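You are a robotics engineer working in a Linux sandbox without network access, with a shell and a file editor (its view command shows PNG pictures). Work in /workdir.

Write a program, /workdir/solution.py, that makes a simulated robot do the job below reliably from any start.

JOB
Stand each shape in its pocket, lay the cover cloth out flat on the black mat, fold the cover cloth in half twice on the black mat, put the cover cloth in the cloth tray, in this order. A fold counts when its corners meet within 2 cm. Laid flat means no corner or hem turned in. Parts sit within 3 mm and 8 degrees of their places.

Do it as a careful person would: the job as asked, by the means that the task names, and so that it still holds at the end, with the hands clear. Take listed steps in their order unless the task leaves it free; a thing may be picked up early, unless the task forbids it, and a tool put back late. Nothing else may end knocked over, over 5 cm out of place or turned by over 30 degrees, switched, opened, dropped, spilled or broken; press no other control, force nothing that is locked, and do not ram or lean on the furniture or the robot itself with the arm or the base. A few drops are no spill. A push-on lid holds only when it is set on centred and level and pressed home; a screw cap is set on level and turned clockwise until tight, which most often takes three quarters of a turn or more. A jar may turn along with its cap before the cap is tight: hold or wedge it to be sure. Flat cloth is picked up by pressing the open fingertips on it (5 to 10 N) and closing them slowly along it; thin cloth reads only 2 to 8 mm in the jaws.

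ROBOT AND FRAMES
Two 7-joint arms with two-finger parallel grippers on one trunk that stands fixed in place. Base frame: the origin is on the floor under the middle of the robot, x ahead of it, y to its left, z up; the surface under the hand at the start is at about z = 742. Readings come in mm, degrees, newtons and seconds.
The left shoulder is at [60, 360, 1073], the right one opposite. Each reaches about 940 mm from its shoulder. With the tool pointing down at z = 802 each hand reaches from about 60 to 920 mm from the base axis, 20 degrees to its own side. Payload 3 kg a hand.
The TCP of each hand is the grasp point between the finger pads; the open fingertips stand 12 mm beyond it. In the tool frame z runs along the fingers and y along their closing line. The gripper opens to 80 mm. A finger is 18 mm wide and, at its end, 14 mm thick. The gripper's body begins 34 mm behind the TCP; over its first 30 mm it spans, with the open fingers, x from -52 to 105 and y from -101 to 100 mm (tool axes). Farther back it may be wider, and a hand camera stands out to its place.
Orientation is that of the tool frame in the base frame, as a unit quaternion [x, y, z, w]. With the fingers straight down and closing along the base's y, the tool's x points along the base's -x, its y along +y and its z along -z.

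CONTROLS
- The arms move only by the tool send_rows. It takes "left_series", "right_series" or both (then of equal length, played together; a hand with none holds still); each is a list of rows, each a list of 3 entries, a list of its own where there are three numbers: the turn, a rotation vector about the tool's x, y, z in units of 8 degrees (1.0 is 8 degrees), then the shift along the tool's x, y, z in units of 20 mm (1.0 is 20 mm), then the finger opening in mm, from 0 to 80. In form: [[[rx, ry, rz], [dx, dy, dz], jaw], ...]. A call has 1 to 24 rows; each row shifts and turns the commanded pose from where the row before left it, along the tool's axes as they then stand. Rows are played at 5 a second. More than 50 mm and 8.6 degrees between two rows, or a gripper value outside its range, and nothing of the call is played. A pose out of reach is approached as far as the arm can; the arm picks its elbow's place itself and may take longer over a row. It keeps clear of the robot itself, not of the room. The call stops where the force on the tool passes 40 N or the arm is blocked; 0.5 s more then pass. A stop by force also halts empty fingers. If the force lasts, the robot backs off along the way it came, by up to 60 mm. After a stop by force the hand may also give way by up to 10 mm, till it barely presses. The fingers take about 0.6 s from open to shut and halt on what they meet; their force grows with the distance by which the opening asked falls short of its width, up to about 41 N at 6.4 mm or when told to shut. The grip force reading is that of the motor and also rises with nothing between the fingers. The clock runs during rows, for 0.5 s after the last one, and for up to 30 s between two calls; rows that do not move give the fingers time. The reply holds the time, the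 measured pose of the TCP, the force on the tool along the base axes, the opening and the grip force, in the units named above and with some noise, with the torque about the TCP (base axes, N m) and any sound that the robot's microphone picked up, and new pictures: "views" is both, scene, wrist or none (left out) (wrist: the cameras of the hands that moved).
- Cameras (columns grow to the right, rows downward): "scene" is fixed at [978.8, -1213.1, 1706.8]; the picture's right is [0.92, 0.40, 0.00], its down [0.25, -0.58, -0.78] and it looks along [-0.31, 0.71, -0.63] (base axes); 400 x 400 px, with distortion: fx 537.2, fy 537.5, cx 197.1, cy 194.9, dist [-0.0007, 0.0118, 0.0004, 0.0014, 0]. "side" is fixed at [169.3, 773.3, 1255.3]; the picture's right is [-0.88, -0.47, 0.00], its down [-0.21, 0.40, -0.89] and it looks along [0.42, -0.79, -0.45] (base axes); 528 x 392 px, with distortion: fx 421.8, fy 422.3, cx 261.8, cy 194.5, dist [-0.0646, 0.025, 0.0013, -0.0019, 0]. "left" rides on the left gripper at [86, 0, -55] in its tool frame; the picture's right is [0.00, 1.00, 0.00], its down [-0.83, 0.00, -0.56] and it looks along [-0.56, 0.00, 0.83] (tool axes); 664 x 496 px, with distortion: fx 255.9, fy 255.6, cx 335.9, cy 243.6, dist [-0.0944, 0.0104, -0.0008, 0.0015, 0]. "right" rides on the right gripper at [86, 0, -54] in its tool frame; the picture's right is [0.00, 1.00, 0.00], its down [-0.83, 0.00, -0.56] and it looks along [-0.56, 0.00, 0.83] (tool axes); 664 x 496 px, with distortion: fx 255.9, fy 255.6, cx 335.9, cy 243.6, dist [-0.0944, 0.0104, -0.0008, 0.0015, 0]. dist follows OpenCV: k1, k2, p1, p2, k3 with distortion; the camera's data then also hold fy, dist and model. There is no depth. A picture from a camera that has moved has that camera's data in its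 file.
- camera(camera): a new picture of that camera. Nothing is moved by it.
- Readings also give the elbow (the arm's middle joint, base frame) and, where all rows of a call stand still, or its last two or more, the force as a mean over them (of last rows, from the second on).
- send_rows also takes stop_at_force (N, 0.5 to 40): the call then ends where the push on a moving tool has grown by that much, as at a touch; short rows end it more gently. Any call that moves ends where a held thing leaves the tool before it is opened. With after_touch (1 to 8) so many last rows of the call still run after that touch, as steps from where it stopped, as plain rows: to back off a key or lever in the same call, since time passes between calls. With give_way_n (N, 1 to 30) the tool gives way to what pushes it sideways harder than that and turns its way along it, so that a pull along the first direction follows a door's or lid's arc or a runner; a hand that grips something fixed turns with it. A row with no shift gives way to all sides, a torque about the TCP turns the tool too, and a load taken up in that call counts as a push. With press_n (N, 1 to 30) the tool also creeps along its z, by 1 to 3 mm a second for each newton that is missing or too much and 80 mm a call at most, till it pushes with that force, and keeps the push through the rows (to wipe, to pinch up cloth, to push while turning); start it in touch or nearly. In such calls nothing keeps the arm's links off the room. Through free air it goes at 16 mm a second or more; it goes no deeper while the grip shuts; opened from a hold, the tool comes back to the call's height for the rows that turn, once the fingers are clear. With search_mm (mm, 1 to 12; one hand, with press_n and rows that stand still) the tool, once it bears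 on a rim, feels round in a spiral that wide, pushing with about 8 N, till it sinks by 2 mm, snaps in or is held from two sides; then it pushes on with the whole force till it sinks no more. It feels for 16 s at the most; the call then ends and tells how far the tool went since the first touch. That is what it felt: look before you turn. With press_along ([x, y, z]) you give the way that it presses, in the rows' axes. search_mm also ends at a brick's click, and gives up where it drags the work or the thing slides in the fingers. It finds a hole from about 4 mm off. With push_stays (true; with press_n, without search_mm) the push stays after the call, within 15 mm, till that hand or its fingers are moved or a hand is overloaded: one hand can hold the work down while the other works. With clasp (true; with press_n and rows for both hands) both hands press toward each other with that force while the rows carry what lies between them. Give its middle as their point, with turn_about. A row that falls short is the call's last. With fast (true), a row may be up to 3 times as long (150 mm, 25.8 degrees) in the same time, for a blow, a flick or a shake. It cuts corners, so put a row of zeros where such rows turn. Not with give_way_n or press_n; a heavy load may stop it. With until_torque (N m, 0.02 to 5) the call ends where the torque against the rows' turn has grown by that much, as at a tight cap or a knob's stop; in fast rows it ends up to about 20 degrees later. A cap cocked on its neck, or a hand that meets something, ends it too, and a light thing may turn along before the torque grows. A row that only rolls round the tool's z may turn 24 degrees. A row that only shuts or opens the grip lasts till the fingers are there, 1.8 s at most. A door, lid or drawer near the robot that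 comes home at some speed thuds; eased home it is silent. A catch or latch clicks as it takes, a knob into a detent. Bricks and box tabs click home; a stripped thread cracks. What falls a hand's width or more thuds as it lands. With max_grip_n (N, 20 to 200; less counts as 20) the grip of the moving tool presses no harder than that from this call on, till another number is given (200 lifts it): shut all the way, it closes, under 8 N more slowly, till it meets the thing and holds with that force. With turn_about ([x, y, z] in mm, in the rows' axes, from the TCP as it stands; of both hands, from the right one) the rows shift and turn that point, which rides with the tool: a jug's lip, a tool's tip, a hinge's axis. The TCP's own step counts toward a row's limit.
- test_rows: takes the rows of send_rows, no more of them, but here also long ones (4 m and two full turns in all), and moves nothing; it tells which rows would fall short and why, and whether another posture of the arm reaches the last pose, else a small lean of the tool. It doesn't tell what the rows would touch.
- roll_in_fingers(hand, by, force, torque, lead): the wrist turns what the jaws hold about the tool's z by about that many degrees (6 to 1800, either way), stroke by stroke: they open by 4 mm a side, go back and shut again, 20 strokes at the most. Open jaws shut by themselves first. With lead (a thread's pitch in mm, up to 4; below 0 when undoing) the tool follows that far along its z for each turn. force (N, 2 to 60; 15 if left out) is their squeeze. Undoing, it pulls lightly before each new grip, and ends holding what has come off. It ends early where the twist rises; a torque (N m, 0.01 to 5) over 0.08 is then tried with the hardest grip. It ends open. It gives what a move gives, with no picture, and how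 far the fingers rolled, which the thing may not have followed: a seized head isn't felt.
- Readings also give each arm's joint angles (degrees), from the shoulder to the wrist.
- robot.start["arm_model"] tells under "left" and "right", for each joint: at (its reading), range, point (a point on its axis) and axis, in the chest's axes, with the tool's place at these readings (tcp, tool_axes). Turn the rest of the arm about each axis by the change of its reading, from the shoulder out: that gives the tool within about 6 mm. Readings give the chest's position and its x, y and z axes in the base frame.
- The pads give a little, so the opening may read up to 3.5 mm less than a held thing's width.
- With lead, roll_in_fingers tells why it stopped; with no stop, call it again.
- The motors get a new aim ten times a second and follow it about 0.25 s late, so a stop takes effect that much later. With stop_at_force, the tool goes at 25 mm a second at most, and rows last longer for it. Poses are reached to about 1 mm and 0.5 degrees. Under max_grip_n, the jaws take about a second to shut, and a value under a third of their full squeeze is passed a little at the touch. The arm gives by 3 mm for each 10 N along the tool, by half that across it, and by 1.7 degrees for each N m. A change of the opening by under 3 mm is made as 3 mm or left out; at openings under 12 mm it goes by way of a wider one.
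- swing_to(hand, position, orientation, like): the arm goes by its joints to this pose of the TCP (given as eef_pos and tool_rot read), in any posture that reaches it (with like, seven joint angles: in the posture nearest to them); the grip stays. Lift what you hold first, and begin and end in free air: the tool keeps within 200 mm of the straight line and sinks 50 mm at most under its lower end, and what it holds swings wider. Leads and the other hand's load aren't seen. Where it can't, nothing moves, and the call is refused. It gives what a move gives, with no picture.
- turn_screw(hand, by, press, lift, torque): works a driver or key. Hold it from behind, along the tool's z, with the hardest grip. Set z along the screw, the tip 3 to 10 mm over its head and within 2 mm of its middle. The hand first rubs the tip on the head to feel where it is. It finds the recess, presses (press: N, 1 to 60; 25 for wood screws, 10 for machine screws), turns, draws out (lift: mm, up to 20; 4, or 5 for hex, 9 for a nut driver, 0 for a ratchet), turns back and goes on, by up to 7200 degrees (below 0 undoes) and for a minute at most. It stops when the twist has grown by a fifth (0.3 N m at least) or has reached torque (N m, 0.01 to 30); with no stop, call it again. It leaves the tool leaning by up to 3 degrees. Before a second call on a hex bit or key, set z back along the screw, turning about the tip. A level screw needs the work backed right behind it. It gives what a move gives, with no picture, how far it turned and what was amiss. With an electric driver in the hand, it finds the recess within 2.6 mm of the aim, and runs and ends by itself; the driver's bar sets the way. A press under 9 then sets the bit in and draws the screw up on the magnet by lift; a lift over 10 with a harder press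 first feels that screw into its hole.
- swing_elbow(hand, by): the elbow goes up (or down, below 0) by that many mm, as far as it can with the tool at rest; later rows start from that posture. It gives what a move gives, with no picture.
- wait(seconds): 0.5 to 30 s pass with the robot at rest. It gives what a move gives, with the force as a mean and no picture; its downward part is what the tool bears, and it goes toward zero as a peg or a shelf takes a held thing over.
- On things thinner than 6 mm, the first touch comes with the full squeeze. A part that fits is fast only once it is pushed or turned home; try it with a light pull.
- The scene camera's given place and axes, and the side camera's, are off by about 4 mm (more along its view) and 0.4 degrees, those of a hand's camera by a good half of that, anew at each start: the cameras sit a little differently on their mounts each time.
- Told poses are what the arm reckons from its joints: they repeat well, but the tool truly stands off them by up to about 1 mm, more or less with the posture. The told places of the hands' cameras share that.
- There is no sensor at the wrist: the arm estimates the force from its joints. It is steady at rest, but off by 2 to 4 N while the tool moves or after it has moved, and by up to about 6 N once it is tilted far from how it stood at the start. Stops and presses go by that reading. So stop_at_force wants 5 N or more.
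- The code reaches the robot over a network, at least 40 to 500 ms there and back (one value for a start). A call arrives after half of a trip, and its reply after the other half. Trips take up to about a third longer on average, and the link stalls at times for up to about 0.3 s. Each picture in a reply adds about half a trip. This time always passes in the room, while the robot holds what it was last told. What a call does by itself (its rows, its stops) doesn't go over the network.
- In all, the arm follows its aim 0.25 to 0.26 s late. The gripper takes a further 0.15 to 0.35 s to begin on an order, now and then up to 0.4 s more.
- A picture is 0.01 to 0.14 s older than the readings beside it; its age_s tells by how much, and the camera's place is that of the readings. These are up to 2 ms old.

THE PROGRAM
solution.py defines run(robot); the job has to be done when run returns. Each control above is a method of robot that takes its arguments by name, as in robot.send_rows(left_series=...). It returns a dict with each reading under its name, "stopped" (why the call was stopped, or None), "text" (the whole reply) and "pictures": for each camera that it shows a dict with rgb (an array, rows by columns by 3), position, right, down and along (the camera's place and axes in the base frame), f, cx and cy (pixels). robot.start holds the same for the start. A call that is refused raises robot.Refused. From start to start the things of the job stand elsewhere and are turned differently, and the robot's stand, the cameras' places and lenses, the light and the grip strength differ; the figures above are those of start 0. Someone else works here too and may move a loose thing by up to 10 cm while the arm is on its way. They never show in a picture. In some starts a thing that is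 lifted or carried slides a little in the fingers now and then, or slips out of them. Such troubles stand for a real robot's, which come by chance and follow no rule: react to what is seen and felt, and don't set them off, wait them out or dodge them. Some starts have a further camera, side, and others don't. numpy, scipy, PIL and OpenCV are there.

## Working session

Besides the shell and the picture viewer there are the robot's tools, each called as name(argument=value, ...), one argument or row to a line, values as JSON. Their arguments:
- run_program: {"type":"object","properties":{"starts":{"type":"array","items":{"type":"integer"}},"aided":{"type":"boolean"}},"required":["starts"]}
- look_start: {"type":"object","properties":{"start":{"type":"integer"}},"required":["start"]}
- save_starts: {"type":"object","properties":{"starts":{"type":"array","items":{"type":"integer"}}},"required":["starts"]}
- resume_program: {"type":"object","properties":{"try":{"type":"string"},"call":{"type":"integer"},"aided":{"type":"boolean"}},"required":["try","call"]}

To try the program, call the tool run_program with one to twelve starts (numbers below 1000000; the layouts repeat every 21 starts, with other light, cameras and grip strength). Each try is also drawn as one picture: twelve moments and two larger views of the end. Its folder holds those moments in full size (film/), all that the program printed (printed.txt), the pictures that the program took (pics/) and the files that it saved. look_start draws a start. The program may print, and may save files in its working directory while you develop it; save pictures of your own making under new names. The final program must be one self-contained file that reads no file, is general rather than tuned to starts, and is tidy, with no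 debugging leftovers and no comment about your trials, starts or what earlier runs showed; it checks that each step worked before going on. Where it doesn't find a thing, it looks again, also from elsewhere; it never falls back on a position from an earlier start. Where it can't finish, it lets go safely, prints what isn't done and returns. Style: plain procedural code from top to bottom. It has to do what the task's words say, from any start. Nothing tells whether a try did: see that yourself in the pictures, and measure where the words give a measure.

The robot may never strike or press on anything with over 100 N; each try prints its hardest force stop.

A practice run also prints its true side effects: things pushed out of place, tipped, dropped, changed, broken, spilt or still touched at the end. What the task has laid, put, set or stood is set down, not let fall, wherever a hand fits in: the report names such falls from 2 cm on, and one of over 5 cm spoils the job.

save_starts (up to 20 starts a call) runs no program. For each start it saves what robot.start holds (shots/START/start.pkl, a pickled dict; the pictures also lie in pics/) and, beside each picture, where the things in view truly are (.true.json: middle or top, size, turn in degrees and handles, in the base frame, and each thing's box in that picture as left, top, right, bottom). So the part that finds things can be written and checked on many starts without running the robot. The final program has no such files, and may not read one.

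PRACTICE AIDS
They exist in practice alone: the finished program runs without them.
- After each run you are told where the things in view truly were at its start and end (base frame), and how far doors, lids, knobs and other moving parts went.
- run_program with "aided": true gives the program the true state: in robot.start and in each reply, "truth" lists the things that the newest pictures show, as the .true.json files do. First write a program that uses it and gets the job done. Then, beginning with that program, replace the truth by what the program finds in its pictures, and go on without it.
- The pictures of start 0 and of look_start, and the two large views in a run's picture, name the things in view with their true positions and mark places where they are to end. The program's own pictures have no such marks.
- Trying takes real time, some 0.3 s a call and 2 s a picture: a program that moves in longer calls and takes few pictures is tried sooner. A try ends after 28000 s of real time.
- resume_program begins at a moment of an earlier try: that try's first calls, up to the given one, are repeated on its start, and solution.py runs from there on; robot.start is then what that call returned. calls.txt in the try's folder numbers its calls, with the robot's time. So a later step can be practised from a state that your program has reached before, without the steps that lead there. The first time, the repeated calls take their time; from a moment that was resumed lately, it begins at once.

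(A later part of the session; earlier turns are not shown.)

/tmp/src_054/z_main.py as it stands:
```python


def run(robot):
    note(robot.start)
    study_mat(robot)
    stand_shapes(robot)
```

```bash
cd /workdir; wc -l src/*.py; cat src/a_base.py
```

```text
  447 src/a_base.py
  650 src/b_shapes.py
  605 src/c_cloth.py
   20 src/z_main.py
 1722 total
"""Stands eight shapes in their pockets, lays the cloth flat, folds it twice and puts it in the tray.

Lengths are in mm and angles in degrees, in the base frame. A pose is the array
[x, y, z, yaw, lean_x, lean_y, jaw]: yaw is the heading in which the hand's camera faces, and lean is
how far the fingers point away from straight down, as a vector in the plane of the table.
"""
import itertools

import cv2
import numpy as np
from scipy.optimize import least_squares
from scipy.spatial.transform import Rotation
import time, pickle, traceback  #D

HANDS = ("left", "right")
SIDE = {"left": 1.0, "right": -1.0}
OTHER = {"left": "right", "right": "left"}
TABLE_Z = 740.0
MAT_Z = 742.0
MAT_HALF = 218.0
GRID_LINES = np.arange(-180, 181, 40.0)

READINGS = {}                                       # the robot's latest readings
ASKED_JAW = {}                                      # the opening last asked of each hand
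MOUNT = {hand: np.zeros(6) for hand in HANDS}       # turn and shift of each camera on its mount
PLACES = {}                                         # where things were last seen


class Trouble(Exception):
    """A step did not work out."""


DEV = {'t0': time.time(), 'n': 0}  #D
def log(*a):  #D
    if 'file' not in DEV: DEV['file'] = open('log.txt', 'w'); np.set_printoptions(precision=1, suppress=True, linewidth=250)  #D
    print('%6.1f %4d #%d' % (READINGS.get('t', 0), time.time() - DEV['t0'], DEV['n'] - 1), *[str(x).replace('\n', '') for x in a], file=DEV['file'], flush=True)  #D
def truth(name):  #D
    return next((t for t in READINGS.get('truth') or [] if t['name'] == name), {})  #D
# ---------------------------------------------------------------- geometry

def norm(vector):
    return float(np.linalg.norm(vector))


def unit(vector):
    return np.asarray(vector, float) / max(norm(vector), 1e-9)


def wrap(angle, period=360.0):
    return (angle + period / 2) % period - period / 2


def heading(vector):
    return float(np.degrees(np.arctan2(vector[1], vector[0])))


def toward(angle):
    return np.stack([np.cos(np.radians(angle)), np.sin(np.radians(angle))], -1)


def placed(points, place):
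    """Points of a thing's own plane, with the thing at place = (x, y, yaw)."""
    return np.asarray(points, float) @ np.array([toward(place[2]), toward(place[2] + 90)]) + place[:2]


def at_height(points, z):
    points = np.asarray(points, float)
    return np.concatenate([points, np.full(points.shape[:-1] + (1,), z)], -1)


def rectangle(half_x, half_y):
    return np.array([[half_x, half_y], [-half_x, half_y], [-half_x, -half_y], [half_x, -half_y]], float)


def hull(points):
    points = np.asarray(points, float)
    return points[cv2.convexHull(points.astype(np.float32), returnPoints=False)[:, 0]]


def ring_points(ring, count):
    """So many points, evenly spread along a closed line."""
    ring = np.vstack([ring, ring[:1]])
    way = np.append(0, np.cumsum(np.linalg.norm(np.diff(ring, axis=0), axis=1)))
    stops = np.linspace(0, way[-1], count, endpoint=False)
    return np.column_stack([np.interp(stops, way, values) for values in ring.T])


def side_normals(polygon):
    """Outward normals of the sides of a counter-clockwise polygon."""
    sides = np.roll(polygon, -1, 0) - polygon
    return sides[:, ::-1] * [1, -1] / np.linalg.norm(sides, axis=1, keepdims=True)


def along_sides(polygon, spacing):
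    """Points spread along a polygon's sides, and their outward normals."""
    points, normals = [], []
    for start, end, normal in zip(polygon, np.roll(polygon, -1, 0), side_normals(polygon)):
        count = max(1, round(norm(end - start) / spacing))
        points += [start + (end - start) * (k + 0.5) / count for k in range(count)]
        normals += [normal] * count
    return np.array(points), np.array(normals)


def gap_between(first, second):
    """The room between two convex polygons; below zero where they overlap."""
    ways = np.vstack([side_normals(first), -side_normals(second)]).T
    return float(((second @ ways).min(0) - (first @ ways).max(0)).max())


# ---------------------------------------------------------------- moving

def pose(xy, z, yaw=0.0, lean=(0, 0), jaw=np.nan):
    return np.array([xy[0], xy[1], z, yaw, lean[0], lean[1], jaw], float)


def shifted(start, by=(0, 0), z=None, up=0.0, jaw=np.nan):
    return pose(start[:2] + by, (start[2] if z is None else z) + up, start[3], start[4:6], jaw)


def lean_matrix(lean):
    return Rotation.from_rotvec([lean[1], -lean[0], 0], degrees=True).as_matrix()


def tool_axes(target):
    spin = Rotation.from_euler("z", target[3], degrees=True).as_matrix()
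    return lean_matrix(target[4:6]) @ spin @ np.diag([-1.0, 1.0, -1.0])


def shoulder(hand):
    return np.array([60.0, 360.0 * SIDE[hand], 1073.0])


def outward(hand, xy):
    return unit(np.asarray(xy[:2]) - shoulder(hand)[:2])


def easy_yaw(hand, xy):
    """The yaw in the middle of the wrist's range at this place."""
    return heading(outward(hand, xy)) - 45 * SIDE[hand]


def wrist_yaw(hand, yaw, xy):
    """The yaw within the wrist's range that comes nearest to this heading."""
    middle = easy_yaw(hand, xy)
    return middle + float(np.clip(wrap(yaw - middle), -150, 150))


def spare_reach(hand, target):
    """How much farther the arm could stretch at this pose."""
    fingers = tool_axes(target)[:, 2]
    arm = target[:3] - 207 * fingers - shoulder(hand)
    along = arm @ fingers
    return 712 - float(np.hypot(along, norm(arm - along * fingers) - 88))


def within_reach(hand, target):
    """The pose, drawn toward the shoulder as far as need be."""
    while spare_reach(hand, target) < 25:
        target = shifted(target, -10 * outward(hand, target), jaw=target[6])
    return target


def note(reply):
    READINGS.update(reply)
    DEV['n'] += 1  #D
    return reply


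def where(hand):
    axes = Rotation.from_quat(READINGS[hand + "_tool_rot"]).as_matrix()
    position = READINGS[hand + "_eef_pos"]
    lean = unit(axes[:2, 2]) * np.degrees(np.arccos(np.clip(-axes[2, 2], -1, 1)))
    yaw = heading(-(lean_matrix(lean).T @ axes)[:2, 0])
    by_joint = heading(outward(hand, position)) + SIDE[hand] * READINGS[hand + "_joint angles"][6]
    return pose(position, position[2], by_joint + wrap(yaw - by_joint), lean, ASKED_JAW.get(hand, opening(hand)))


def opening(hand):
    return float(np.clip(READINGS[hand + "_grip_width"], 0, 80))


def move(robot, paths, step=45.0, **options):
    """Leads each hand through its poses, the hands in step with each other. Tells whether all arrived."""
    paths = {hand: np.vstack([where(hand), path]) for hand, path in paths.items()}
    turn_step = 22.0 if options.get("fast") else 7.8
    rows = {hand: [] for hand in paths}
    for leg in range(1, len(next(iter(paths.values())))):
        changes = [path[leg] - path[leg - 1] for path in paths.values()]
        count = int(max(max(norm(change[:3]) / step, norm(change[3:6] * [1, 1.15, 1.15]) / turn_step)
                        for change in changes)) + 1
        for hand, path in paths.items():
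            if np.isnan(path[leg, 6]):
                path[leg, 6] = path[leg - 1, 6]
            between = np.linspace(path[leg - 1], path[leg], count + 1)
            for before, after in zip(between, between[1:]):
                to_tool = tool_axes(before).T
                turn = Rotation.from_matrix(to_tool @ tool_axes(after)).as_rotvec(degrees=True)
                shift = to_tool @ (after[:3] - before[:3])
                rows[hand].append([(turn / 8).tolist(), (shift / 20).tolist(), float(path[leg, 6])])
    for first in range(0, len(next(iter(rows.values()))), 24):
        series = {hand + "_series": rows[hand][first:first + 24] for hand in paths}
        if note(robot.send_rows(**series, **options))["stopped"]:
            log('   stopped:', READINGS['stopped'][:120])  #D
            break
    ASKED_JAW.update({hand: path[-1, 6] for hand, path in paths.items()})
    misses = [where(hand) - path[-1] for hand, path in paths.items()]
    for (h, w), m in zip(paths.items(), misses): log('  mv', h[0], np.round(w[-1]).astype(int).tolist(), 'err', m[:6], 'F', READINGS[h + '_wrist_force'], 'w', opening(h), READINGS[h + '_grip_force'], 'q', np.round(READINGS[h + '_joint angles']).astype(int).tolist(), READINGS['text'].split('chest axes')[1].partition('\n')[2][:300], READINGS['text'][:200] if norm(m[:3]) > 8 and not READINGS['stopped'] else '')  #D
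    return not READINGS["stopped"] and all(norm(miss[:3]) < 8 and norm(miss[3:6]) < 4 for miss in misses)


def go(robot, paths, step=45.0, **options):
    """A move that has to arrive; while it merely falls short, it is taken up again from where it halted."""
    for _ in range(6):
        lines = {hand: np.vstack([where(hand), path]) for hand, path in paths.items()}
        if move(robot, paths, step, **options):
            return
        if READINGS["stopped"]:
            break
        line = np.hstack([lines[hand][:, :6] - where(hand)[:6] for hand in paths])
        distances = np.linalg.norm(line, axis=1)
        leg = np.argmin(distances[:-1] + distances[1:] - np.linalg.norm(np.diff(line, axis=0), axis=1))
        paths = {hand: lines[hand][leg + 1:] for hand in paths}
    raise Trouble("a hand did not get to its place")


def travel(robot, hand, target):
    """Takes a hand through free air, rising first and sinking last; by its joints if need be."""
    start = where(hand)
    top = max(start[2], target[2])
    path = [shifted(start, z=min(top, max(start[2], 850))), shifted(target, z=min(top, max(target[2], 850))), target]
    if move(robot, {hand: path}) or move(robot, {hand: [shifted(where(hand), z=path[0][2])] + path[1:]}):
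        return
    try:
        note(robot.swing_to(hand=hand, position=path[1][:3].tolist(),
                            orientation=Rotation.from_matrix(tool_axes(target)).as_quat().tolist()))
    except robot.Refused as refusal:
        raise Trouble("a hand cannot get to its place") from refusal
    log('SWUNG', hand, where(hand))  #D
    last = target.copy()
    last[3] = where(hand)[3] + wrap(target[3] - where(hand)[3])
    go(robot, {hand: last})


def hold_still(robot, hands, jaws, **options):
    """Rows that only set the fingers' opening."""
    rows = [[[0, 0, 0], [0, 0, 0], float(jaw)] for jaw in jaws]
    note(robot.send_rows(**{hand + "_series": rows for hand in hands}, **options))
    ASKED_JAW.update({hand: float(jaws[-1]) for hand in hands})
    for h in hands: log('  jaw', h[0], jaws, READINGS[h + '_eef_pos'], 'F', READINGS[h + '_wrist_force'], 'w', opening(h), READINGS[h + '_grip_force'], READINGS['stopped'] or '', READINGS['text'].split('chest axes')[1].partition('\n')[2][:300])  #D


def straighten_arm(robot, hand):
    """Brings an elbow that has wandered back up, with the hand in free air."""
    joints = list(READINGS[hand + "_joint angles"])
    if max(abs(joints[0]), abs(joints[2])) > 45:
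        try:
            note(robot.swing_to(hand=hand, position=READINGS[hand + "_eef_pos"], orientation=READINGS[hand + "_tool_rot"],
                                like=[10, 20, 5, joints[3], 0, 60, joints[6]]))
        except robot.Refused:
            print(f"The {hand} arm keeps its posture.")
        log('ELBOW', hand, joints, READINGS[hand + "_joint angles"])  #D


def stand_aside(robot, hand):
    rest = pose((430, 430 * SIDE[hand]), 1000)
    if norm((where(hand) - rest)[:3]) > 30:
        travel(robot, hand, rest)


# ---------------------------------------------------------------- seeing

def camera_frame(picture, mount=None):
    """The camera's place and its axes (right, down, along), set right by how it sits on its mount."""
    mount = MOUNT[picture["hand"]] if mount is None else mount
    axes = np.array([picture["right"], picture["down"], picture["along"]], float).T
    return picture["position"] + axes @ mount[3:], axes @ Rotation.from_rotvec(mount[:3], degrees=True).as_matrix()


def to_rays(picture, points, mount=None):
    """Points of the room as the pinhole camera sees them, at unit depth."""
    origin, axes = camera_frame(picture, mount)
    local = (points - origin) @ axes
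    return local[..., :2] / np.maximum(local[..., 2:], 1e-3)


def to_pixels(picture, points):
    x, y = np.moveaxis(np.clip(to_rays(picture, points), -4, 4), -1, 0)
    k1, k2, p1, p2, k3 = picture["dist"]
    r = x * x + y * y
    gain = 1 + r * (k1 + r * (k2 + r * k3))
    return np.stack([picture["cx"] + picture["f"] * (x * gain + 2 * p1 * x * y + p2 * (r + 2 * x * x)),
                     picture["cy"] + picture["fy"] * (y * gain + 2 * p2 * x * y + p1 * (r + 2 * y * y))], -1)


def pixel_rays(picture, pixels):
    lens = np.array([[picture["f"], 0, picture["cx"]], [0, picture["fy"], picture["cy"]], [0, 0, 1]])
    return cv2.undistortPointsIter(np.asarray(pixels, float).reshape(-1, 1, 2), lens, np.array(picture["dist"], float),
                                   None, None, (cv2.TERM_CRITERIA_COUNT, 25, 0))[:, 0]


def onto_plane(picture, rays, z, mount=None):
    origin, axes = camera_frame(picture, mount)
    ways = at_height(rays, 1.0) @ axes.T
    return origin[:2] + ways[..., :2] * (z - origin[2]) / np.minimum(ways[..., 2:], -1e-3)


def depth_at(picture, ray, z):
    return float((at_height(onto_plane(picture, ray, z), z) - picture["position"]) @ np.array(picture["along"]))


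def prepare(picture, hand, tool):
    """Adds white-balanced colours, and a mask of what the hand's own gripper leaves in view."""
    picture = dict(picture, hand=hand, tool=tool, position=np.array(picture["position"], float))
    rgb = cv2.GaussianBlur(np.asarray(picture["rgb"], np.float32), (0, 0), 0.7)
    height, width = rgb.shape[:2]
    gripper_white = rgb[int(0.92 * height):int(0.98 * height), int(0.3 * width):int(0.7 * width)].mean((0, 1))
    picture["colour"] = rgb * (gripper_white.mean() / gripper_white)
    picture["hsv"] = cv2.cvtColor(picture["colour"], cv2.COLOR_RGB2HSV)
    picture["grey"] = picture["colour"].mean(2)
    free = np.zeros((height, width), np.uint8)
    free[3:int(0.81 * height), 3:-3] = 1
    half = tool[6] / 2
    tip = [(x, y, z) for x in (-10, 10) for y in (half - 1, half + 16) for z in (17, -9)]
    link = [(x, y, z) for x in (-13, 13) for y, z in ((half + 3, -9), (half + 19, -9), (half / 2 + 8, -38), (half / 2 + 44, -34))]
    for side, part in itertools.product((-1, 1), (tip, link)):
        corners = (np.array(part) * [1, side, 1]) @ tool_axes(tool).T + tool[:3]
        cv2.fillConvexPoly(free, hull(to_pixels(picture, corners)).astype(np.int32), 0)
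    picture["free"] = cv2.erode(free, np.ones((5, 5), np.uint8))
    return picture


def look(robot, hand):
    picture = note(robot.camera(camera=hand))["pictures"][hand]
    pickle.dump((picture, hand, shifted(where(hand), jaw=opening(hand)), READINGS.get('truth'), MOUNT, PLACES), open('look%03d.pkl' % (DEV['n'] - 1), 'wb'))  #D
    return prepare(picture, hand, shifted(where(hand), jaw=opening(hand)))


def sample(picture, layer, points):
    """What a layer of the picture holds at a grid of points of the room; zero outside the picture."""
    pixels = to_pixels(picture, points).astype(np.float32)
    return cv2.remap(np.asarray(layer, np.float32), pixels[..., 0], pixels[..., 1], cv2.INTER_LINEAR)


def floor_grid(low, high, cell, z):
    """The points of a level map whose rows run along x and whose columns run along y."""
    xs, ys = np.arange(low[0], high[0], cell), np.arange(low[1], high[1], cell)
    return at_height(np.stack(np.meshgrid(xs, ys, indexing="ij"), -1), z)


def disc(radius):
    return cv2.getStructuringElement(cv2.MORPH_ELLIPSE, (2 * radius + 1, 2 * radius + 1))


def colour_mask(picture, colour):
    hue, hue_range, least_saturation = colour
    hsv = picture["hsv"]
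    return ((abs(wrap(hsv[..., 0] - hue)) < hue_range) & (hsv[..., 1] > least_saturation)
            & (hsv[..., 1] * hsv[..., 2] > 14))


def peak_offsets(response, offsets):
    """Where each row of the response peaks, and how high."""
    rows = np.arange(len(response))
    best = np.clip(response.argmax(1), 1, len(offsets) - 2)
    before, top, after = (response[rows, best + k] for k in (-1, 0, 1))
    fraction = np.clip((after - before) / np.maximum(4 * top - 2 * before - 2 * after, 1e-6), -0.5, 0.5)
    return offsets[best] + fraction * (offsets[1] - offsets[0]), top


# ---------------------------------------------------------------- the mat and the cameras' mounts

def mat_outline():
    return PLACES["mat"] + rectangle(MAT_HALF, MAT_HALF)


def locate_mat(pictures):
    """The middle of the dark square with light table all round it."""
    grid = floor_grid((100, -650), (1100, 450), 4.0, MAT_Z)
    dark = np.zeros(grid.shape[:2], np.float32)
    for picture in pictures:
        red = picture["colour"][..., 0]
        light = red > 0.5 * np.percentile(red[picture["free"] > 0], 92)
        dark += sample(picture, np.where(light, -1.0, 1.0) * picture["free"], grid)
    offsets = abs(np.arange(-60, 61) * 4.0)
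    beyond = np.maximum.outer(offsets, offsets) - MAT_HALF
    pattern = -np.sign(beyond) * (abs(beyond) < 16)
    score = cv2.filter2D(np.clip(dark, -1, 1), -1, pattern / abs(pattern).sum(), borderType=cv2.BORDER_CONSTANT)
    log('mat score', score.max())  #D
    if score.max() < 0.45:
        raise Trouble("the mat is not to be seen")
    return grid[np.unravel_index(score.argmax(), score.shape)][:2]


def trace_grid(picture, mat, search):
    """Finds the mat's printed lines: the rays to them, their places on the mat and their normals."""
    lines = np.array([(line, along) for line in GRID_LINES for along in np.arange(-205, 206, 10.0)])
    points = np.vstack([lines, lines[:, ::-1]])
    normals = np.repeat(np.eye(2), len(lines), 0)
    offsets = np.arange(-search - 4, search + 4.1, 0.5)
    probes = at_height(placed(points[:, None] + normals[:, None] * offsets[:, None], mat), MAT_Z)
    grey = cv2.GaussianBlur(sample(picture, picture["grey"], probes), (5, 1), 1.2)
    ridge = grey[:, 8:-8] / (np.maximum(grey[:, :-16], grey[:, 16:]) + 3)
    found, strength = peak_offsets(grey[:, 8:-8] * (ridge > 1.12), offsets[8:-8])
    plain = picture["free"] * (picture["hsv"][..., 1] * picture["hsv"][..., 2] < 16)
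    seen = at_height(placed(points + normals * found[:, None], mat), MAT_Z)
    near = np.linalg.norm(seen - picture["position"], axis=1) < 1.7 * (picture["position"][2] - MAT_Z)
    good = (strength > 0) & near & (sample(picture, plain, probes).min(1) > 0.5)
    return to_rays(picture, seen[good]), points[good], normals[good]


def grid_misfit(guess, traces):
    """Guess holds the mat's place and both mounts; the mounts are expected to be only a little off."""
    mounts = dict(zip(HANDS, guess[3:].reshape(2, 6)))
    misfits = [mount / [0.25, 0.25, 0.25, 2.5, 2.5, 3.5] for mount in mounts.values()]
    for picture, (rays, points, normals) in traces:
        seen = onto_plane(picture, rays, MAT_Z, mounts[picture["hand"]])
        misfits.append(((seen - placed(points, guess[:3])) * normals).sum(1))
    return np.concatenate(misfits)


def fit_mounts(pictures, middle):
    """Settles the mat's place and the cameras' mounts so that all pictures agree on the grid."""
    guess = np.concatenate([middle, [0], MOUNT["left"], MOUNT["right"]])
    for search in (12, 5, 2):
        traces = [(picture, trace_grid(picture, guess[:3], search)) for picture in pictures]
        guess = least_squares(grid_misfit, guess, args=(traces,), loss="soft_l1", f_scale=0.5).x
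        MOUNT.update(zip(HANDS, guess[3:].reshape(2, 6)))
    log('MOUNT', np.round(guess, 2).tolist(), [len(t[1][0]) for t in traces], 'rms', np.median(abs(grid_misfit(guess, traces))), truth('black mat').get('top'))  #D
    return guess[:2]


def study_mat(robot):
    pictures = [look(robot, hand) for hand in HANDS]
    try:
        middle = locate_mat(pictures)
    except Trouble:
        for hand in HANDS:
            travel(robot, hand, pose((600, 200 * SIDE[hand] - 80), 1100, lean=(-12, 0)))
            pictures.append(look(robot, hand))
        middle = locate_mat(pictures)
    for hand in reversed(HANDS):
        stand_aside(robot, OTHER[hand])
        for offset, yaw in (((-130, 20), 0), ((-60, 150), -80), ((0, 150), -160)):
            spot = middle + np.array(offset) * [1, SIDE[hand]]
            travel(robot, hand, pose(spot, 910, yaw * SIDE[hand]))
            pictures.append(look(robot, hand))
    PLACES["mat"] = fit_mounts(pictures, middle)
```

```bash
cd /workdir; cat src/z_main.py; cat dev/build.sh; cat dev/m_full.py; cat dev/rs.sh; cat dev/lg.sh; cat dev/ln.sh; cat dev/cs.sh; cat dev/ed.py
```

```text
# ---------------------------------------------------------------- the job

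def run(robot):
    note(robot.start)
    undone = "standing the shapes in their pockets, and all that is to be done with the cloth"
    try:
        study_mat(robot)
        stand_shapes(robot)
        undone = "laying the cloth flat, folding it twice and putting it in the tray"
        put_cloth_away(robot)
        print("The shapes are in their pockets and the folded cloth is in the tray.")
    except (Trouble, robot.Refused) as trouble:
        print(f"Not done: {undone} ({trouble}).")
        log('TROUBLE', traceback.format_exc().replace('\n', ' | ')[-200:])  #D
        hold_still(robot, HANDS, [min(max(map(opening, HANDS)) + 10, 80)])
    for hand in HANDS:
        move(robot, {hand: within_reach(hand, shifted(where(hand), z=1000))})
    log('END')  #D
#!/bin/bash
# build.sh [main file] ; with "final" strips the development lines
cd /workdir
if [ "$1" = final ]; then cat src/[a-y]_*.py src/z_main.py | grep -v '#D$' > solution.py
else cat src/[a-y]_*.py ${1:-src/z_main.py} > solution.py; fi
python3 -m py_compile solution.py && wc -l solution.py


# ---------------------------------------------------------------- the job

def run(robot):
    note(robot.start)
    undone = "standing the shapes in their pockets, and all that is to be done with the cloth"
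    try:
        study_mat(robot)
        stand_shapes(robot)
        undone = "laying the cloth flat, folding it twice and putting it in the tray"
        put_cloth_away(robot)
        print("The shapes are in their pockets and the folded cloth is in the tray.")
    except (Trouble, robot.Refused) as trouble:
        print(f"Not done: {undone} ({trouble}).")
        log('TROUBLE', traceback.format_exc().replace('\n', ' | ')[-200:])  #D
        hold_still(robot, HANDS, [min(max(map(opening, HANDS)) + 10, 80)])
    for hand in HANDS:
        move(robot, {hand: within_reach(hand, shifted(where(hand), z=1000))})
    log('END')  #D
DEV.update(rounds=11, easy=8, once=1)
#!/bin/bash
# rs.sh RUN CALL mainfile : builds with the state of that run's last look up to CALL
cd /workdir
python3 - "$1" "$2" > /tmp/state.py <<'PY'
import sys,glob,pickle,numpy as np
fs=[f for f in sorted(glob.glob(f'runs/{sys.argv[1]}/look*.pkl')) if int(f.split('look')[1][:-4])<=int(sys.argv[2])]
_,_,_,_,m,pl=pickle.load(open(fs[-1],'rb'))
print("\n\ndef resume(robot):\n    from numpy import array\n    note(robot.start)\n    MOUNT.update(%s)\n    PLACES.update(%s)"%(repr(m).replace('\n',''),repr(pl).replace('\n','')))
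print("    for h in HANDS:\n        if opening(h) < 12: ASKED_JAW[h] = 0")
print("def shape_now(robot, tag):\n    c, stray = fit_corners(view_cloth(robot)); log('FLAT?', tag, c, side_lengths(c), stray); return c")
PY
cat /tmp/state.py $3 > /tmp/main.py; dev/build.sh /tmp/main.py
#!/bin/bash
# lg.sh run regex [width]
grep -E "$2" /workdir/runs/$1/log.txt | if [ -z "$MV" ]; then grep -v -E " (mv|jaw) [lr] "; else cat; fi | sed "s/array//g; s/'//g; s/np.float64//g; s/\(\.[0-9][0-9]\)[0-9]*/\1/g; s/\.0\b//g; s/  */ /g; s/, side: None//; s/the commanded pose.*//" | cut -c1-${3:-170}
#!/bin/bash
# ln.sh RUN FROM TO [width] [regex]
MV=1 /workdir/dev/lg.sh $1 " #($(seq -s'|' $2 $3)) " 420 | sed 's/^ *\([0-9.]*\) [0-9]* /\1 /; s/t: [0-9.]*left_eef.*//; s/\(jaw [lr]\) \[\([0-9.]*\)[^]]* \([0-9.]\+\) *\] \[/\1 \2>\3 [/; s/, /,/g' | grep -E "${5:-.}" | cut -c1-${4:-170}; echo
#!/bin/bash
/workdir/dev/cl.sh $1 "VIEW|FLAT|PINCHED|STRETCHED|TROUBLE|INTRAY|CHOSE" 40 | sed -E 's/VIEW \(\[\[[^]]*\]\],/(/; s/ #[0-9]+ CHOSE (-?[0-9]+)[^TF]*([TF])(rue|alse)/ \1\2/; s/\.[0-9]*( |\])/\1/g; s/FLAT\? //; s/TROUBLE.*Trouble:/!!/'
import re
def sub(f,a,b,n=1):
    f='/workdir/'+f; s=open(f).read(); assert s.count(a)>=1,('missing',a[:60]); assert n==0 or s.count(a)==n,(s.count(a),a[:60]); open(f,'w').write(s.replace(a,b))
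def fn(f,name,new):
    f='/workdir/'+f; s=open(f).read(); m=re.search(r'^def '+name+r'\(.*?(?=^\S|\Z)',s[0:],re.S|re.M)
    i=m.start(); j=re.search(r'\n(?=\n*(\S|\Z))',s[i:]).start()+i
    new=new.strip('\n')
    open(f,'w').write(s[:i]+new+s[j:] if new else s[:i]+s[j:].lstrip('\n'))
```

```bash
cd /workdir; sed -n 1,420p src/c_cloth.py
```

```text
# ---------------------------------------------------------------- finding the cloth and the tray

CLOTH_SIDE = 374.0
CLOTH_COLOUR = (220, 20, 0.3)
TRAY = rectangle(125, 125)
TRAY_COLOUR = (50, 10, 0.66)
TRAY_RIM = 775.0
SHAPE_TOPS = 797.0


def largest_contour(mask):
    contours = cv2.findContours(mask.astype(np.uint8), cv2.RETR_EXTERNAL, cv2.CHAIN_APPROX_NONE)[0]
    contour = max(contours, key=cv2.contourArea, default=None)
    return contour[:, 0] if contour is not None and cv2.contourArea(contour) > 1500 else None


def lies_over(points, name, outline, margin=0.0):
    return (abs(placed(points - PLACES[name][:2], (0, 0, -PLACES[name][2]))) < outline[0] + margin).all(-1)


def locate_tray(robot):
    """Looks down on the tray's rim, from other places too if it isn't wholly in view. Gives the picture."""
    beside = PLACES["mat"] - [0, MAT_HALF + 180]
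    views = [PLACES.get("tray", beside)[:2], beside - [100, 120], beside + [120, 0], beside + [0, 120]]
    for view in views:
        travel(robot, "right", within_reach("right", pose(view + [60, 0], 1000, lean=(-16, 0), jaw=80)))
        picture = look(robot, "right")
        contour = largest_contour(cv2.morphologyEx(colour_mask(picture, TRAY_COLOUR).astype(np.uint8), cv2.MORPH_OPEN, disc(1)))
        if contour is not None:
            rim = onto_plane(picture, pixel_rays(picture, contour), TRAY_RIM)
            middle, size, yaw = cv2.minAreaRect(rim.astype(np.float32))
            log('TRAY', np.array(middle), np.array(size), wrap(yaw, 90) - 90, truth('cloth tray').get('top'), truth('cloth tray').get('yaw'))  #D
            if abs(np.array(size) - 2 * TRAY[0]).max() < 16:
                PLACES["tray"] = np.array([*middle, wrap(yaw, 90) - 90])
                return picture
    raise Trouble("the tray is not to be seen")


def cloth_share(picture):
    """How much of each pixel the cloth covers, whether it is in shade or has a sheen."""
    inside = colour_mask(picture, CLOTH_COLOUR) & (picture["free"] > 0)
    if not inside.any():
        return np.zeros_like(picture["grey"])
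    blueness = cv2.GaussianBlur(picture["colour"] @ np.float32([-0.5, -0.5, 1]), (0, 0), 0.7)
    purity = blueness / (picture["grey"] + 10)
    share = np.maximum(1.2 * blueness / np.median(blueness[inside]), 0.9 * purity / np.median(purity[inside]))
    share *= 1 - cv2.dilate(shape_pixels(picture, ("slab", "oval")), disc(2))
    return cv2.morphologyEx(np.clip(share, 0, 1), cv2.MORPH_CLOSE, disc(3))


def cloth_outline(pictures, z, around):
    """Points 2 mm apart, counter-clockwise round what the cloth covers at this height in all the pictures."""
    grid = floor_grid(around - 350, around + 350, 1.0, z)
    seen, bare = np.zeros((2, *grid.shape[:2]), np.float32)
    for picture in pictures:
        share = cloth_share(picture)
        seen = np.maximum(seen, sample(picture, share * picture["free"], grid))
        bare = np.maximum(bare, sample(picture, (1 - share) * picture["free"], grid))
    covered = cv2.GaussianBlur(np.minimum(seen, 1 - bare), (0, 0), 1.0)
    contour = largest_contour((covered > 0.45) & ~lies_over(grid[..., :2], "board", BOARD))
    if contour is None:
        raise Trouble("the cloth is not to be seen")
    outline = grid[contour[:, 1], contour[:, 0], :2]
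    return ring_points(outline, int(cv2.arcLength(contour, True) / 2))


def find_table_edge(pictures):
    """The x at which the light table ends, between the mat and the robot."""
    grid = floor_grid(PLACES["mat"] - [MAT_HALF + 200, 250], PLACES["mat"] - [MAT_HALF, -250], 2.0, TABLE_Z)
    greens = [sample(picture, picture["colour"][..., 1] * picture["free"], grid) for picture in pictures]
    profile = np.median(np.max([green / max(np.percentile(green, 99), 1) for green in greens], 0), 1)
    return float(grid[np.argmax(profile > 0.75 * profile.max()), 0, 0])


def true_cloth():  #D
    c = truth('cover cloth')  #D
    return c and ([[int(v) for v in k] for k in c['own_corners']], c['lies_open'], c['top_z'])  #D
def true_spread():  #D
    c = np.array(truth('cover cloth').get('own_corners', [[0, 0, 0]]), float)  #D
    return int(np.linalg.norm(c[:, None] - c, axis=2).max()), (c[1:] - c[0]).astype(int).tolist()  #D
def view_cloth(robot):
    """The cloth's outline on the mat, as both hands see it from two places each."""
    pictures = []
    for offset, yaw in (((-110, 150), -55), ((50, 160), -105)):
        views = {hand: within_reach(hand, pose(PLACES["mat"] + np.array(offset) * [1, SIDE[hand]], 1010, yaw * SIDE[hand], jaw=80))
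                 for hand in HANDS}
        go(robot, views)
        for hand in HANDS:
            straighten_arm(robot, hand)
        pictures += [look(robot, hand) for hand in HANDS]
    log('VIEW', true_cloth())  #D
    if "table edge" not in PLACES:
        PLACES["table edge"] = find_table_edge(pictures)
        log('EDGE', PLACES['table edge'])  #D
    return cloth_outline(pictures, MAT_Z + 3, PLACES["mat"])


def find_tips(outline):
    """Where the outline juts out: the place, the way inward, and how much it looks like a corner of the cloth."""
    angles, inward = [], 0
    for reach in (9, 22):
        before, after = ((np.roll(outline, way * reach, 0) - outline) @ [1, 1j] for way in (1, -1))
        angles.append(np.angle(before / after, deg=True) % 360)
        inward = inward + toward(np.angle(after, deg=True) + angles[-1] / 2)
    sharpest = np.min([np.roll(angles[0], shift) for shift in range(-10, 11)], 0)
    flaws = [np.maximum(angle - 95, (80 - angle) / 3).clip(0) for angle in angles]
    return [(outline[k], unit(inward[k]), -flaws[0][k] - flaws[1][k] / 3)
            for k in np.flatnonzero((angles[0] == sharpest) & (angles[0] < 165))]


def fit_corners(outline):
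    """The four-sided figure that fits an outline, and by how much each strays from the other at worst."""
    middle, size, yaw = cv2.minAreaRect(outline.astype(np.float32))
    corners = placed(rectangle(size[0] / 2, size[1] / 2), np.array([*middle, yaw]))
    for _ in range(3):
        normals = side_normals(corners)
        nearest = (outline @ normals.T - (corners * normals).sum(1)).argmax(1)
        lines = []
        for side in range(4):
            points = np.vstack([outline[nearest == side], corners[[side, (side + 1) % 4]]])
            dx, dy, x, y = cv2.fitLine(points.astype(np.float32), cv2.DIST_HUBER, 0, 0.01, 0.01)[:, 0]
            lines.append(np.array([dy, -dx, y * dx - x * dy], float))
        crossings = np.cross(np.roll(lines, 1, 0), lines)
        corners = crossings[:, :2] / crossings[:, 2:]
    figure = corners.astype(np.float32)
    strays = [abs(cv2.pointPolygonTest(figure, tuple(point), True)) for point in outline]
    strays += [np.linalg.norm(outline - corner, axis=1).min() for corner in corners]
    return np.roll(corners, -int(corners.sum(1).argmax()), 0), float(max(strays))


def side_lengths(corners):
    return np.linalg.norm(np.roll(corners, -1, 0) - corners, axis=1)


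# ---------------------------------------------------------------- handling the cloth with both hands

AHEAD = np.array([1.0, 0.0])
PINCH_Z = MAT_Z + 17
LAY_Z = MAT_Z + 24
LOOSE_Z = MAT_Z + 45
HAND_BODY = np.array([(0, 95, -34), (0, -95, -34), (105, 25, -36), (105, -25, -36), (-52, 0, -34), (50, 50, -34),
                      (50, -50, -34), *((0, y, -10) for y in range(-32, 33, 16))])


def headroom(target):
    """How far the gripper's body stays above the table, the tray's rim and the shapes in the board."""
    points = HAND_BODY @ tool_axes(target).T + target[:3]
    floor = np.where(lies_over(points[:, :2], "board", BOARD, 12), SHAPE_TOPS, MAT_Z)
    floor[lies_over(points[:, :2], "tray", TRAY, 12) & ~lies_over(points[:, :2], "tray", TRAY, -16)] = TRAY_RIM
    return float((points[:, 2] - floor).min())


def pair(middle, z, facing, gap, jaw=np.nan, held=None):
    """Poses in which the hands face each other, the left one along that heading.

    They tilt and lean as far as it takes to keep the wrists apart, to reach, and to stay clear of what stands about;
    down on the mat only so that both fingertips stay level. They keep the tilts of the held poses where they can.
    """
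    room = gap - 180 - 135 * abs(toward(facing)[0])
    most_tilt = float(np.clip(room / 6, -27 if z > 850 else -20, 24))
    tilts = sorted({min(tilt, most_tilt) for tilt in range(-20, 25, 4)}, key=abs)
    leans = sorted(range(-40, 31, 5), key=abs) if z > PINCH_Z else [0]
    poses = {}
    for hand in HANDS:
        yaw = facing + 90 - 90 * SIDE[hand]
        inward, spot = toward(yaw), middle - gap / 2 * toward(yaw)
        slants = [lean * outward(hand, spot) - tilt * inward for lean in leans for tilt in tilts]
        if held:
            slants = [lean * toward(facing + 90) + (held[hand][4:6] @ toward(held[hand][3])) * inward for lean in leans] + slants
        options = [pose(spot, z, yaw, slant, jaw) for slant in slants]
        poses[hand] = next((option for option in options if leeway(hand, option) > 10), None)
        if poses[hand] is None:
            poses[hand] = max(options, key=lambda option: leeway(hand, option))
    return poses


def leeway(hand, target):
    """The least of the margins that a pose has, in reach and in headroom. An arm that presses should not be folded tight."""
    spare = spare_reach(hand, target)
    return min(spare, (495 - spare) / (1 if target[2] > PINCH_Z else 10), headroom(target))


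def pair_fits(poses):
    return all(leeway(hand, target) > 5 for hand, target in poses.items())


def drawn_in(middle, way, z, facing, gap):
    """The middle of a pair of hands, moved along the way as far as it takes for them to fit."""
    spots = [middle + along * way for along in range(0, 150, 5)]
    return next((spot for spot in spots if pair_fits(pair(spot, z, facing, gap))), middle)


def pair_now():
    return pair_at(where("left")[:2], where("right")[:2])


def in_step(pairs):
    return {hand: [poses[hand] for poses in pairs] for hand in HANDS}


def wheel(robot, middle, z, facing, gap, jaw=np.nan, step=45.0):
    """Takes the hands to a new pair of poses, turning them round each other."""
    from_middle, from_facing, from_gap = pair_now()
    states = np.linspace([*from_middle, where("left")[2], from_facing, from_gap], [*middle, z, facing, gap],
                         int(abs(facing - from_facing) / 30) + 2)
    go(robot, in_step([pair(state[:2], *state[2:], jaw) for state in states[1:]]), step)


def press(robot, targets, jaw, force):
    """Sets the fingertips on the cloth."""
    go(robot, {hand: [shifted(target, z=PINCH_Z + height, jaw=jaw) for height in (45, 15, 4, 0)] for hand, target in targets.items()})
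    hold_still(robot, targets, [jaw] * 5, press_n=force)


def gather(robot, hands, width, force):
    """Closes the pressing fingertips slowly along the cloth, down to this width."""
    for _ in range(4):
        widest = max(map(opening, hands))
        if widest > width + 6:
            hold_still(robot, hands, np.linspace(widest, width, round((widest - width) / 4.5) + 2), press_n=force)


def bite_firmly(robot, hands):
    for hand in list(hands) * 2:
        if READINGS[hand + "_grip_force"] < 12:
            hold_still(robot, [hand], [opening(hand) + 3.5, 0])


def pinch(robot, targets, width, force):
    """Presses the open fingertips on the cloth and closes them along it. A hand that gets nothing tries again, wider."""
    missing = targets
    for jaw in (width, width + 8, width + 16):
        press(robot, missing, jaw, force)
        gather(robot, missing, 12, force)
        hold_still(robot, missing, [0], press_n=3, max_grip_n=30)
        bite_firmly(robot, missing)
        log('PINCHED', [opening(h) for h in targets], true_cloth())  #D
        missing = {hand: target for hand, target in targets.items() if not holds_cloth(hand)}
        if not missing:
            break
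    check_hold(targets)


def pinch_doubled(robot, targets):
    """Pinches the cloth's fold with the right hand and its two hems with the left.

    The lower hem only rises along with the upper one if the fingers gather them from far apart.
    """
    pinch(robot, {"right": targets["right"]}, 46, 9)
    press(robot, {"left": targets["left"]}, 78, 6)
    gather(robot, ["left"], 42, 6)
    if DEV.get('looks'): look(robot, 'left')  #D
    log('GATHERED', true_cloth())  #D
    go(robot, {"left": shifted(where("left"), up=4)})
    hold_still(robot, ["left"], [*np.linspace(42, 12, 7), 0])
    bite_firmly(robot, ["left"])
    log('PINCHED', [opening(h) for h in targets], true_cloth())  #D
    check_hold(HANDS)


def holds_cloth(hand):
    return ASKED_JAW.get(hand) == 0 and 0.9 < opening(hand) < 18


def check_hold(hands):
    if not all(holds_cloth(hand) for hand in hands):
        raise Trouble("the cloth is not in the fingers")


def pair_at(left, right):
    """The middle, the facing and the gap of hands at these two spots."""
    return (left + right) / 2, wrap(heading(right - left) + 90) - 90, norm(right - left)


def hover_over(robot, spots):
    """Brings the hands over two spots, and gives the poses in which they are to pinch there."""
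    middle, facing, gap = pair_at(*spots)
    wheel(robot, middle, 880, facing, gap, 41)
    return pair(middle, PINCH_Z - 3, facing, gap)


def release(robot, hands, width, away):
    """Opens the fingers a little and draws them off over the cloth's edge."""
    hold_still(robot, hands, [width])
    move(robot, {hand: [shifted(where(hand), share * away, z=LAY_Z + 8) for share in (0.25, 1)] for hand in hands}, step=15)
    go(robot, {hand: within_reach(hand, shifted(where(hand), z=880)) for hand in hands})


def swing_down(robot, end, way, gap, hanging):
    """Swings the hanging cloth out, then trails it back along the way while sinking, so that it lands stretched out."""
    z = MAT_Z + hanging + 22
    turn = drawn_in(end - 362 * way, way, z, -90, gap)
    far = pair(turn, z, -90, gap)
    go(robot, {hand: shifted(far[hand], 196 * way) for hand in HANDS}, step=25)
    note(robot.wait(seconds=1.5))
    check_hold(HANDS)
    last = drawn_in(end, -way, LOOSE_Z, -90, gap)
    log('SWING', turn, last, end, gap, true_cloth())  #D
    go(robot, in_step([far, pair(last, LOOSE_Z, -90, gap)]), step=49.5)


# ---------------------------------------------------------------- laying the cloth flat

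CORNER_GAP = CLOTH_SIDE - 28        # between the hands, when they hold the two ends of a hem


def cloth_home():
    """Where the middle of the flat cloth is to be: amid the mat, unless the board reaches over that."""
    board, square = placed(BOARD, PLACES["board"]), rectangle(CLOTH_SIDE / 2, CLOTH_SIDE / 2)
    spots = [PLACES["mat"] + shift for shift in itertools.product(range(-24, 25, 4), repeat=2)]
    return max(spots, key=lambda spot: min(gap_between(spot + square, board), 25) - norm(spot - PLACES["mat"]) / 4)


def choose_hem(outline, bite, tried, sideways):
    """Spots for the left and the right hand, at the two tips that are likeliest to be the ends of one hem.

    Tips where the fingers have just been count less. Also tells whether the cloth lies beyond them.
    """
    choices = []
    for left, right in itertools.permutations(find_tips(outline), 2):
        _, facing, length = pair_at(left[0], right[0])
        axes = toward(np.array([facing, facing + 90]))
        spots = [tip + np.clip(axes @ inward * [15, 1.4 * bite], -bite, bite) @ axes for tip, inward, _ in (left, right)]
        if length < 135 or abs(facing + 90) > 100 or min(spots[0][0], spots[1][0]) < PLACES["table edge"] + 38:
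            continue
        across = (outline - left[0]) @ axes[1]
        merit = left[2] + right[2] + min(length, CLOTH_SIDE) / 5 - min(max(length - CLOTH_SIDE - 12, 0), 50)
        merit -= min(across.max(), -across.min(), 80) / 2 + (left[0][0] + right[0][0]) / 20
        merit -= 25 * sum(norm(spot - old) < 60 for spot in spots for old in tried) ** 2
        if spread(outline) > 0.7 and length > 280:
            merit += 100 * (abs(facing + 90) > 40) if sideways else 50 * (abs(facing + 90) < 30 and across.mean() > 0)
        merit -= 20 * (facing > -35)
        choices.append((merit, spots, across.mean() > 0))
    for merit, spots, beyond in sorted(choices, key=lambda choice: -choice[0]):
        middle, facing, gap = pair_at(*spots)
        if pair_fits(pair(middle, PINCH_Z - 3, facing, gap)):
            log('CHOSE', merit, spots, beyond)  #D
            return spots, beyond
    return None, False


def trail_out(robot, outline):
    """Takes the cloth with one hand where that is easiest, and draws it out across the mat."""
    options = []
    for hand, (tip, inward, _), depth in itertools.product(HANDS, find_tips(outline), (22, 50, 80)):
        grip = pose(tip + depth * inward, PINCH_Z - 3, easy_yaw(hand, tip) + wrap(heading(inward) - easy_yaw(hand, tip), 180))
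        if grip[0] > PLACES["table edge"] + 38 and cv2.pointPolygonTest(outline.astype(np.float32), tuple(grip[:2]), True) > 8:
            options.append((min(leeway(hand, grip), 12) - depth / 30 + 2 * np.random.rand(), hand, grip))
    if not options:
        raise Trouble("the cloth offers no hold")
    _, hand, grip = max(options)
    log('TRAIL', hand, grip)  #D
    stand_aside(robot, OTHER[hand])
    travel(robot, hand, shifted(grip, z=880, jaw=40))
    pinch(robot, {hand: grip}, 40, 9)
    go(robot, {hand: within_reach(hand, shifted(grip, z=950))})
    put_cloth_down(robot)


def stretch(robot):
    """Lifts the cloth off the mat and parts the hands till it is taut. Gives the gap at which it just hangs straight."""
    middle, facing, gap = pair_now()
    wheel(robot, drawn_in(middle, -AHEAD, 880, facing, gap), 880, facing, gap, step=30)
    middle = np.array([min(PLACES["mat"][0], 600), PLACES["mat"][1]])
    wheel(robot, middle, 1130, -90, gap, step=35)
    check_hold(HANDS)
    move(robot, pair(middle, 1130, -90, CLOTH_SIDE * np.sqrt(2)), step=20, stop_at_force=5)
    gap = pair_now()[2] - 7
    log('STRETCHED', gap)  #D
    go(robot, pair(middle, 1130, -90, gap))
    check_hold(HANDS)
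    return gap


def draw_onto_mat(robot):
    """Slides the spread cloth to its place with the fingertips near its far hem, and gives its outline there."""
    inset = 28
    goal = cloth_home() + (CLOTH_SIDE / 2 - inset - 8) * AHEAD
    for _ in range(4):
        outline = view_cloth(robot)
        (far_left, _, _, far_right), stray = fit_corners(outline)
        yaw = heading(far_left - far_right) + 90
        spot = (far_left + far_right) / 2 + inset * toward(yaw)
        log('FLAT? draw', side_lengths(fit_corners(outline)[0]), stray, goal - spot)  #D
        if stray > 40 or abs(yaw - 180) > 20 or spot[0] > goal[0] - 12:
            return outline
        tilt = next((tilt for tilt in range(0, 30, 2) if spare_reach("right", pose(goal, PINCH_Z, 180, (tilt, 0))) > 10), 30)
        start = pose(spot, PINCH_Z, yaw, -tilt * toward(yaw))
        travel(robot, "left", shifted(where("left"), (-150, 150)))
        travel(robot, "right", shifted(start, z=830, jaw=70))
        press(robot, {"right": start}, 70, 11)
        move(robot, {"right": pose(goal, where("right")[2], 180, (tilt, 0))}, step=10, press_n=11)
        go(robot, {"right": shifted(where("right"), z=850)})
    return view_cloth(robot)


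def put_cloth_down(robot):
    """Lowers whatever the hands still hold, trailing it across the mat if it hangs from one, and lets go of it."""
    holding = [hand for hand in HANDS if holds_cloth(hand)]
    if len(holding) == 1 and where(holding[0])[2] > 900:
        hand, way = holding[0], unit([-0.6, SIDE[holding[0]]])
        stand_aside(robot, OTHER[hand])
        travel(robot, hand, within_reach(hand, pose(PLACES["mat"] - 130 * way, 1150, -90 * SIDE[hand])))
        move(robot, {hand: pose(PLACES["mat"] + 130 * way, LOOSE_Z, -90 * SIDE[hand])})
    elif holding:
        move(robot, {hand: shifted(where(hand), z=min(where(hand)[2], LOOSE_Z + 20)) for hand in holding})
    hold_still(robot, HANDS, [50])
    for hand in HANDS:
        move(robot, {hand: within_reach(hand, shifted(where(hand), z=max(where(hand)[2], 880)))})
    for hand in sorted(HANDS, key=lambda hand: where(hand)[0]):
        stand_aside(robot, hand)


def spread(outline):
    """The share of the whole cloth's area that an outline holds."""
    return cv2.contourArea(outline.astype(np.float32)) / CLOTH_SIDE ** 2
```

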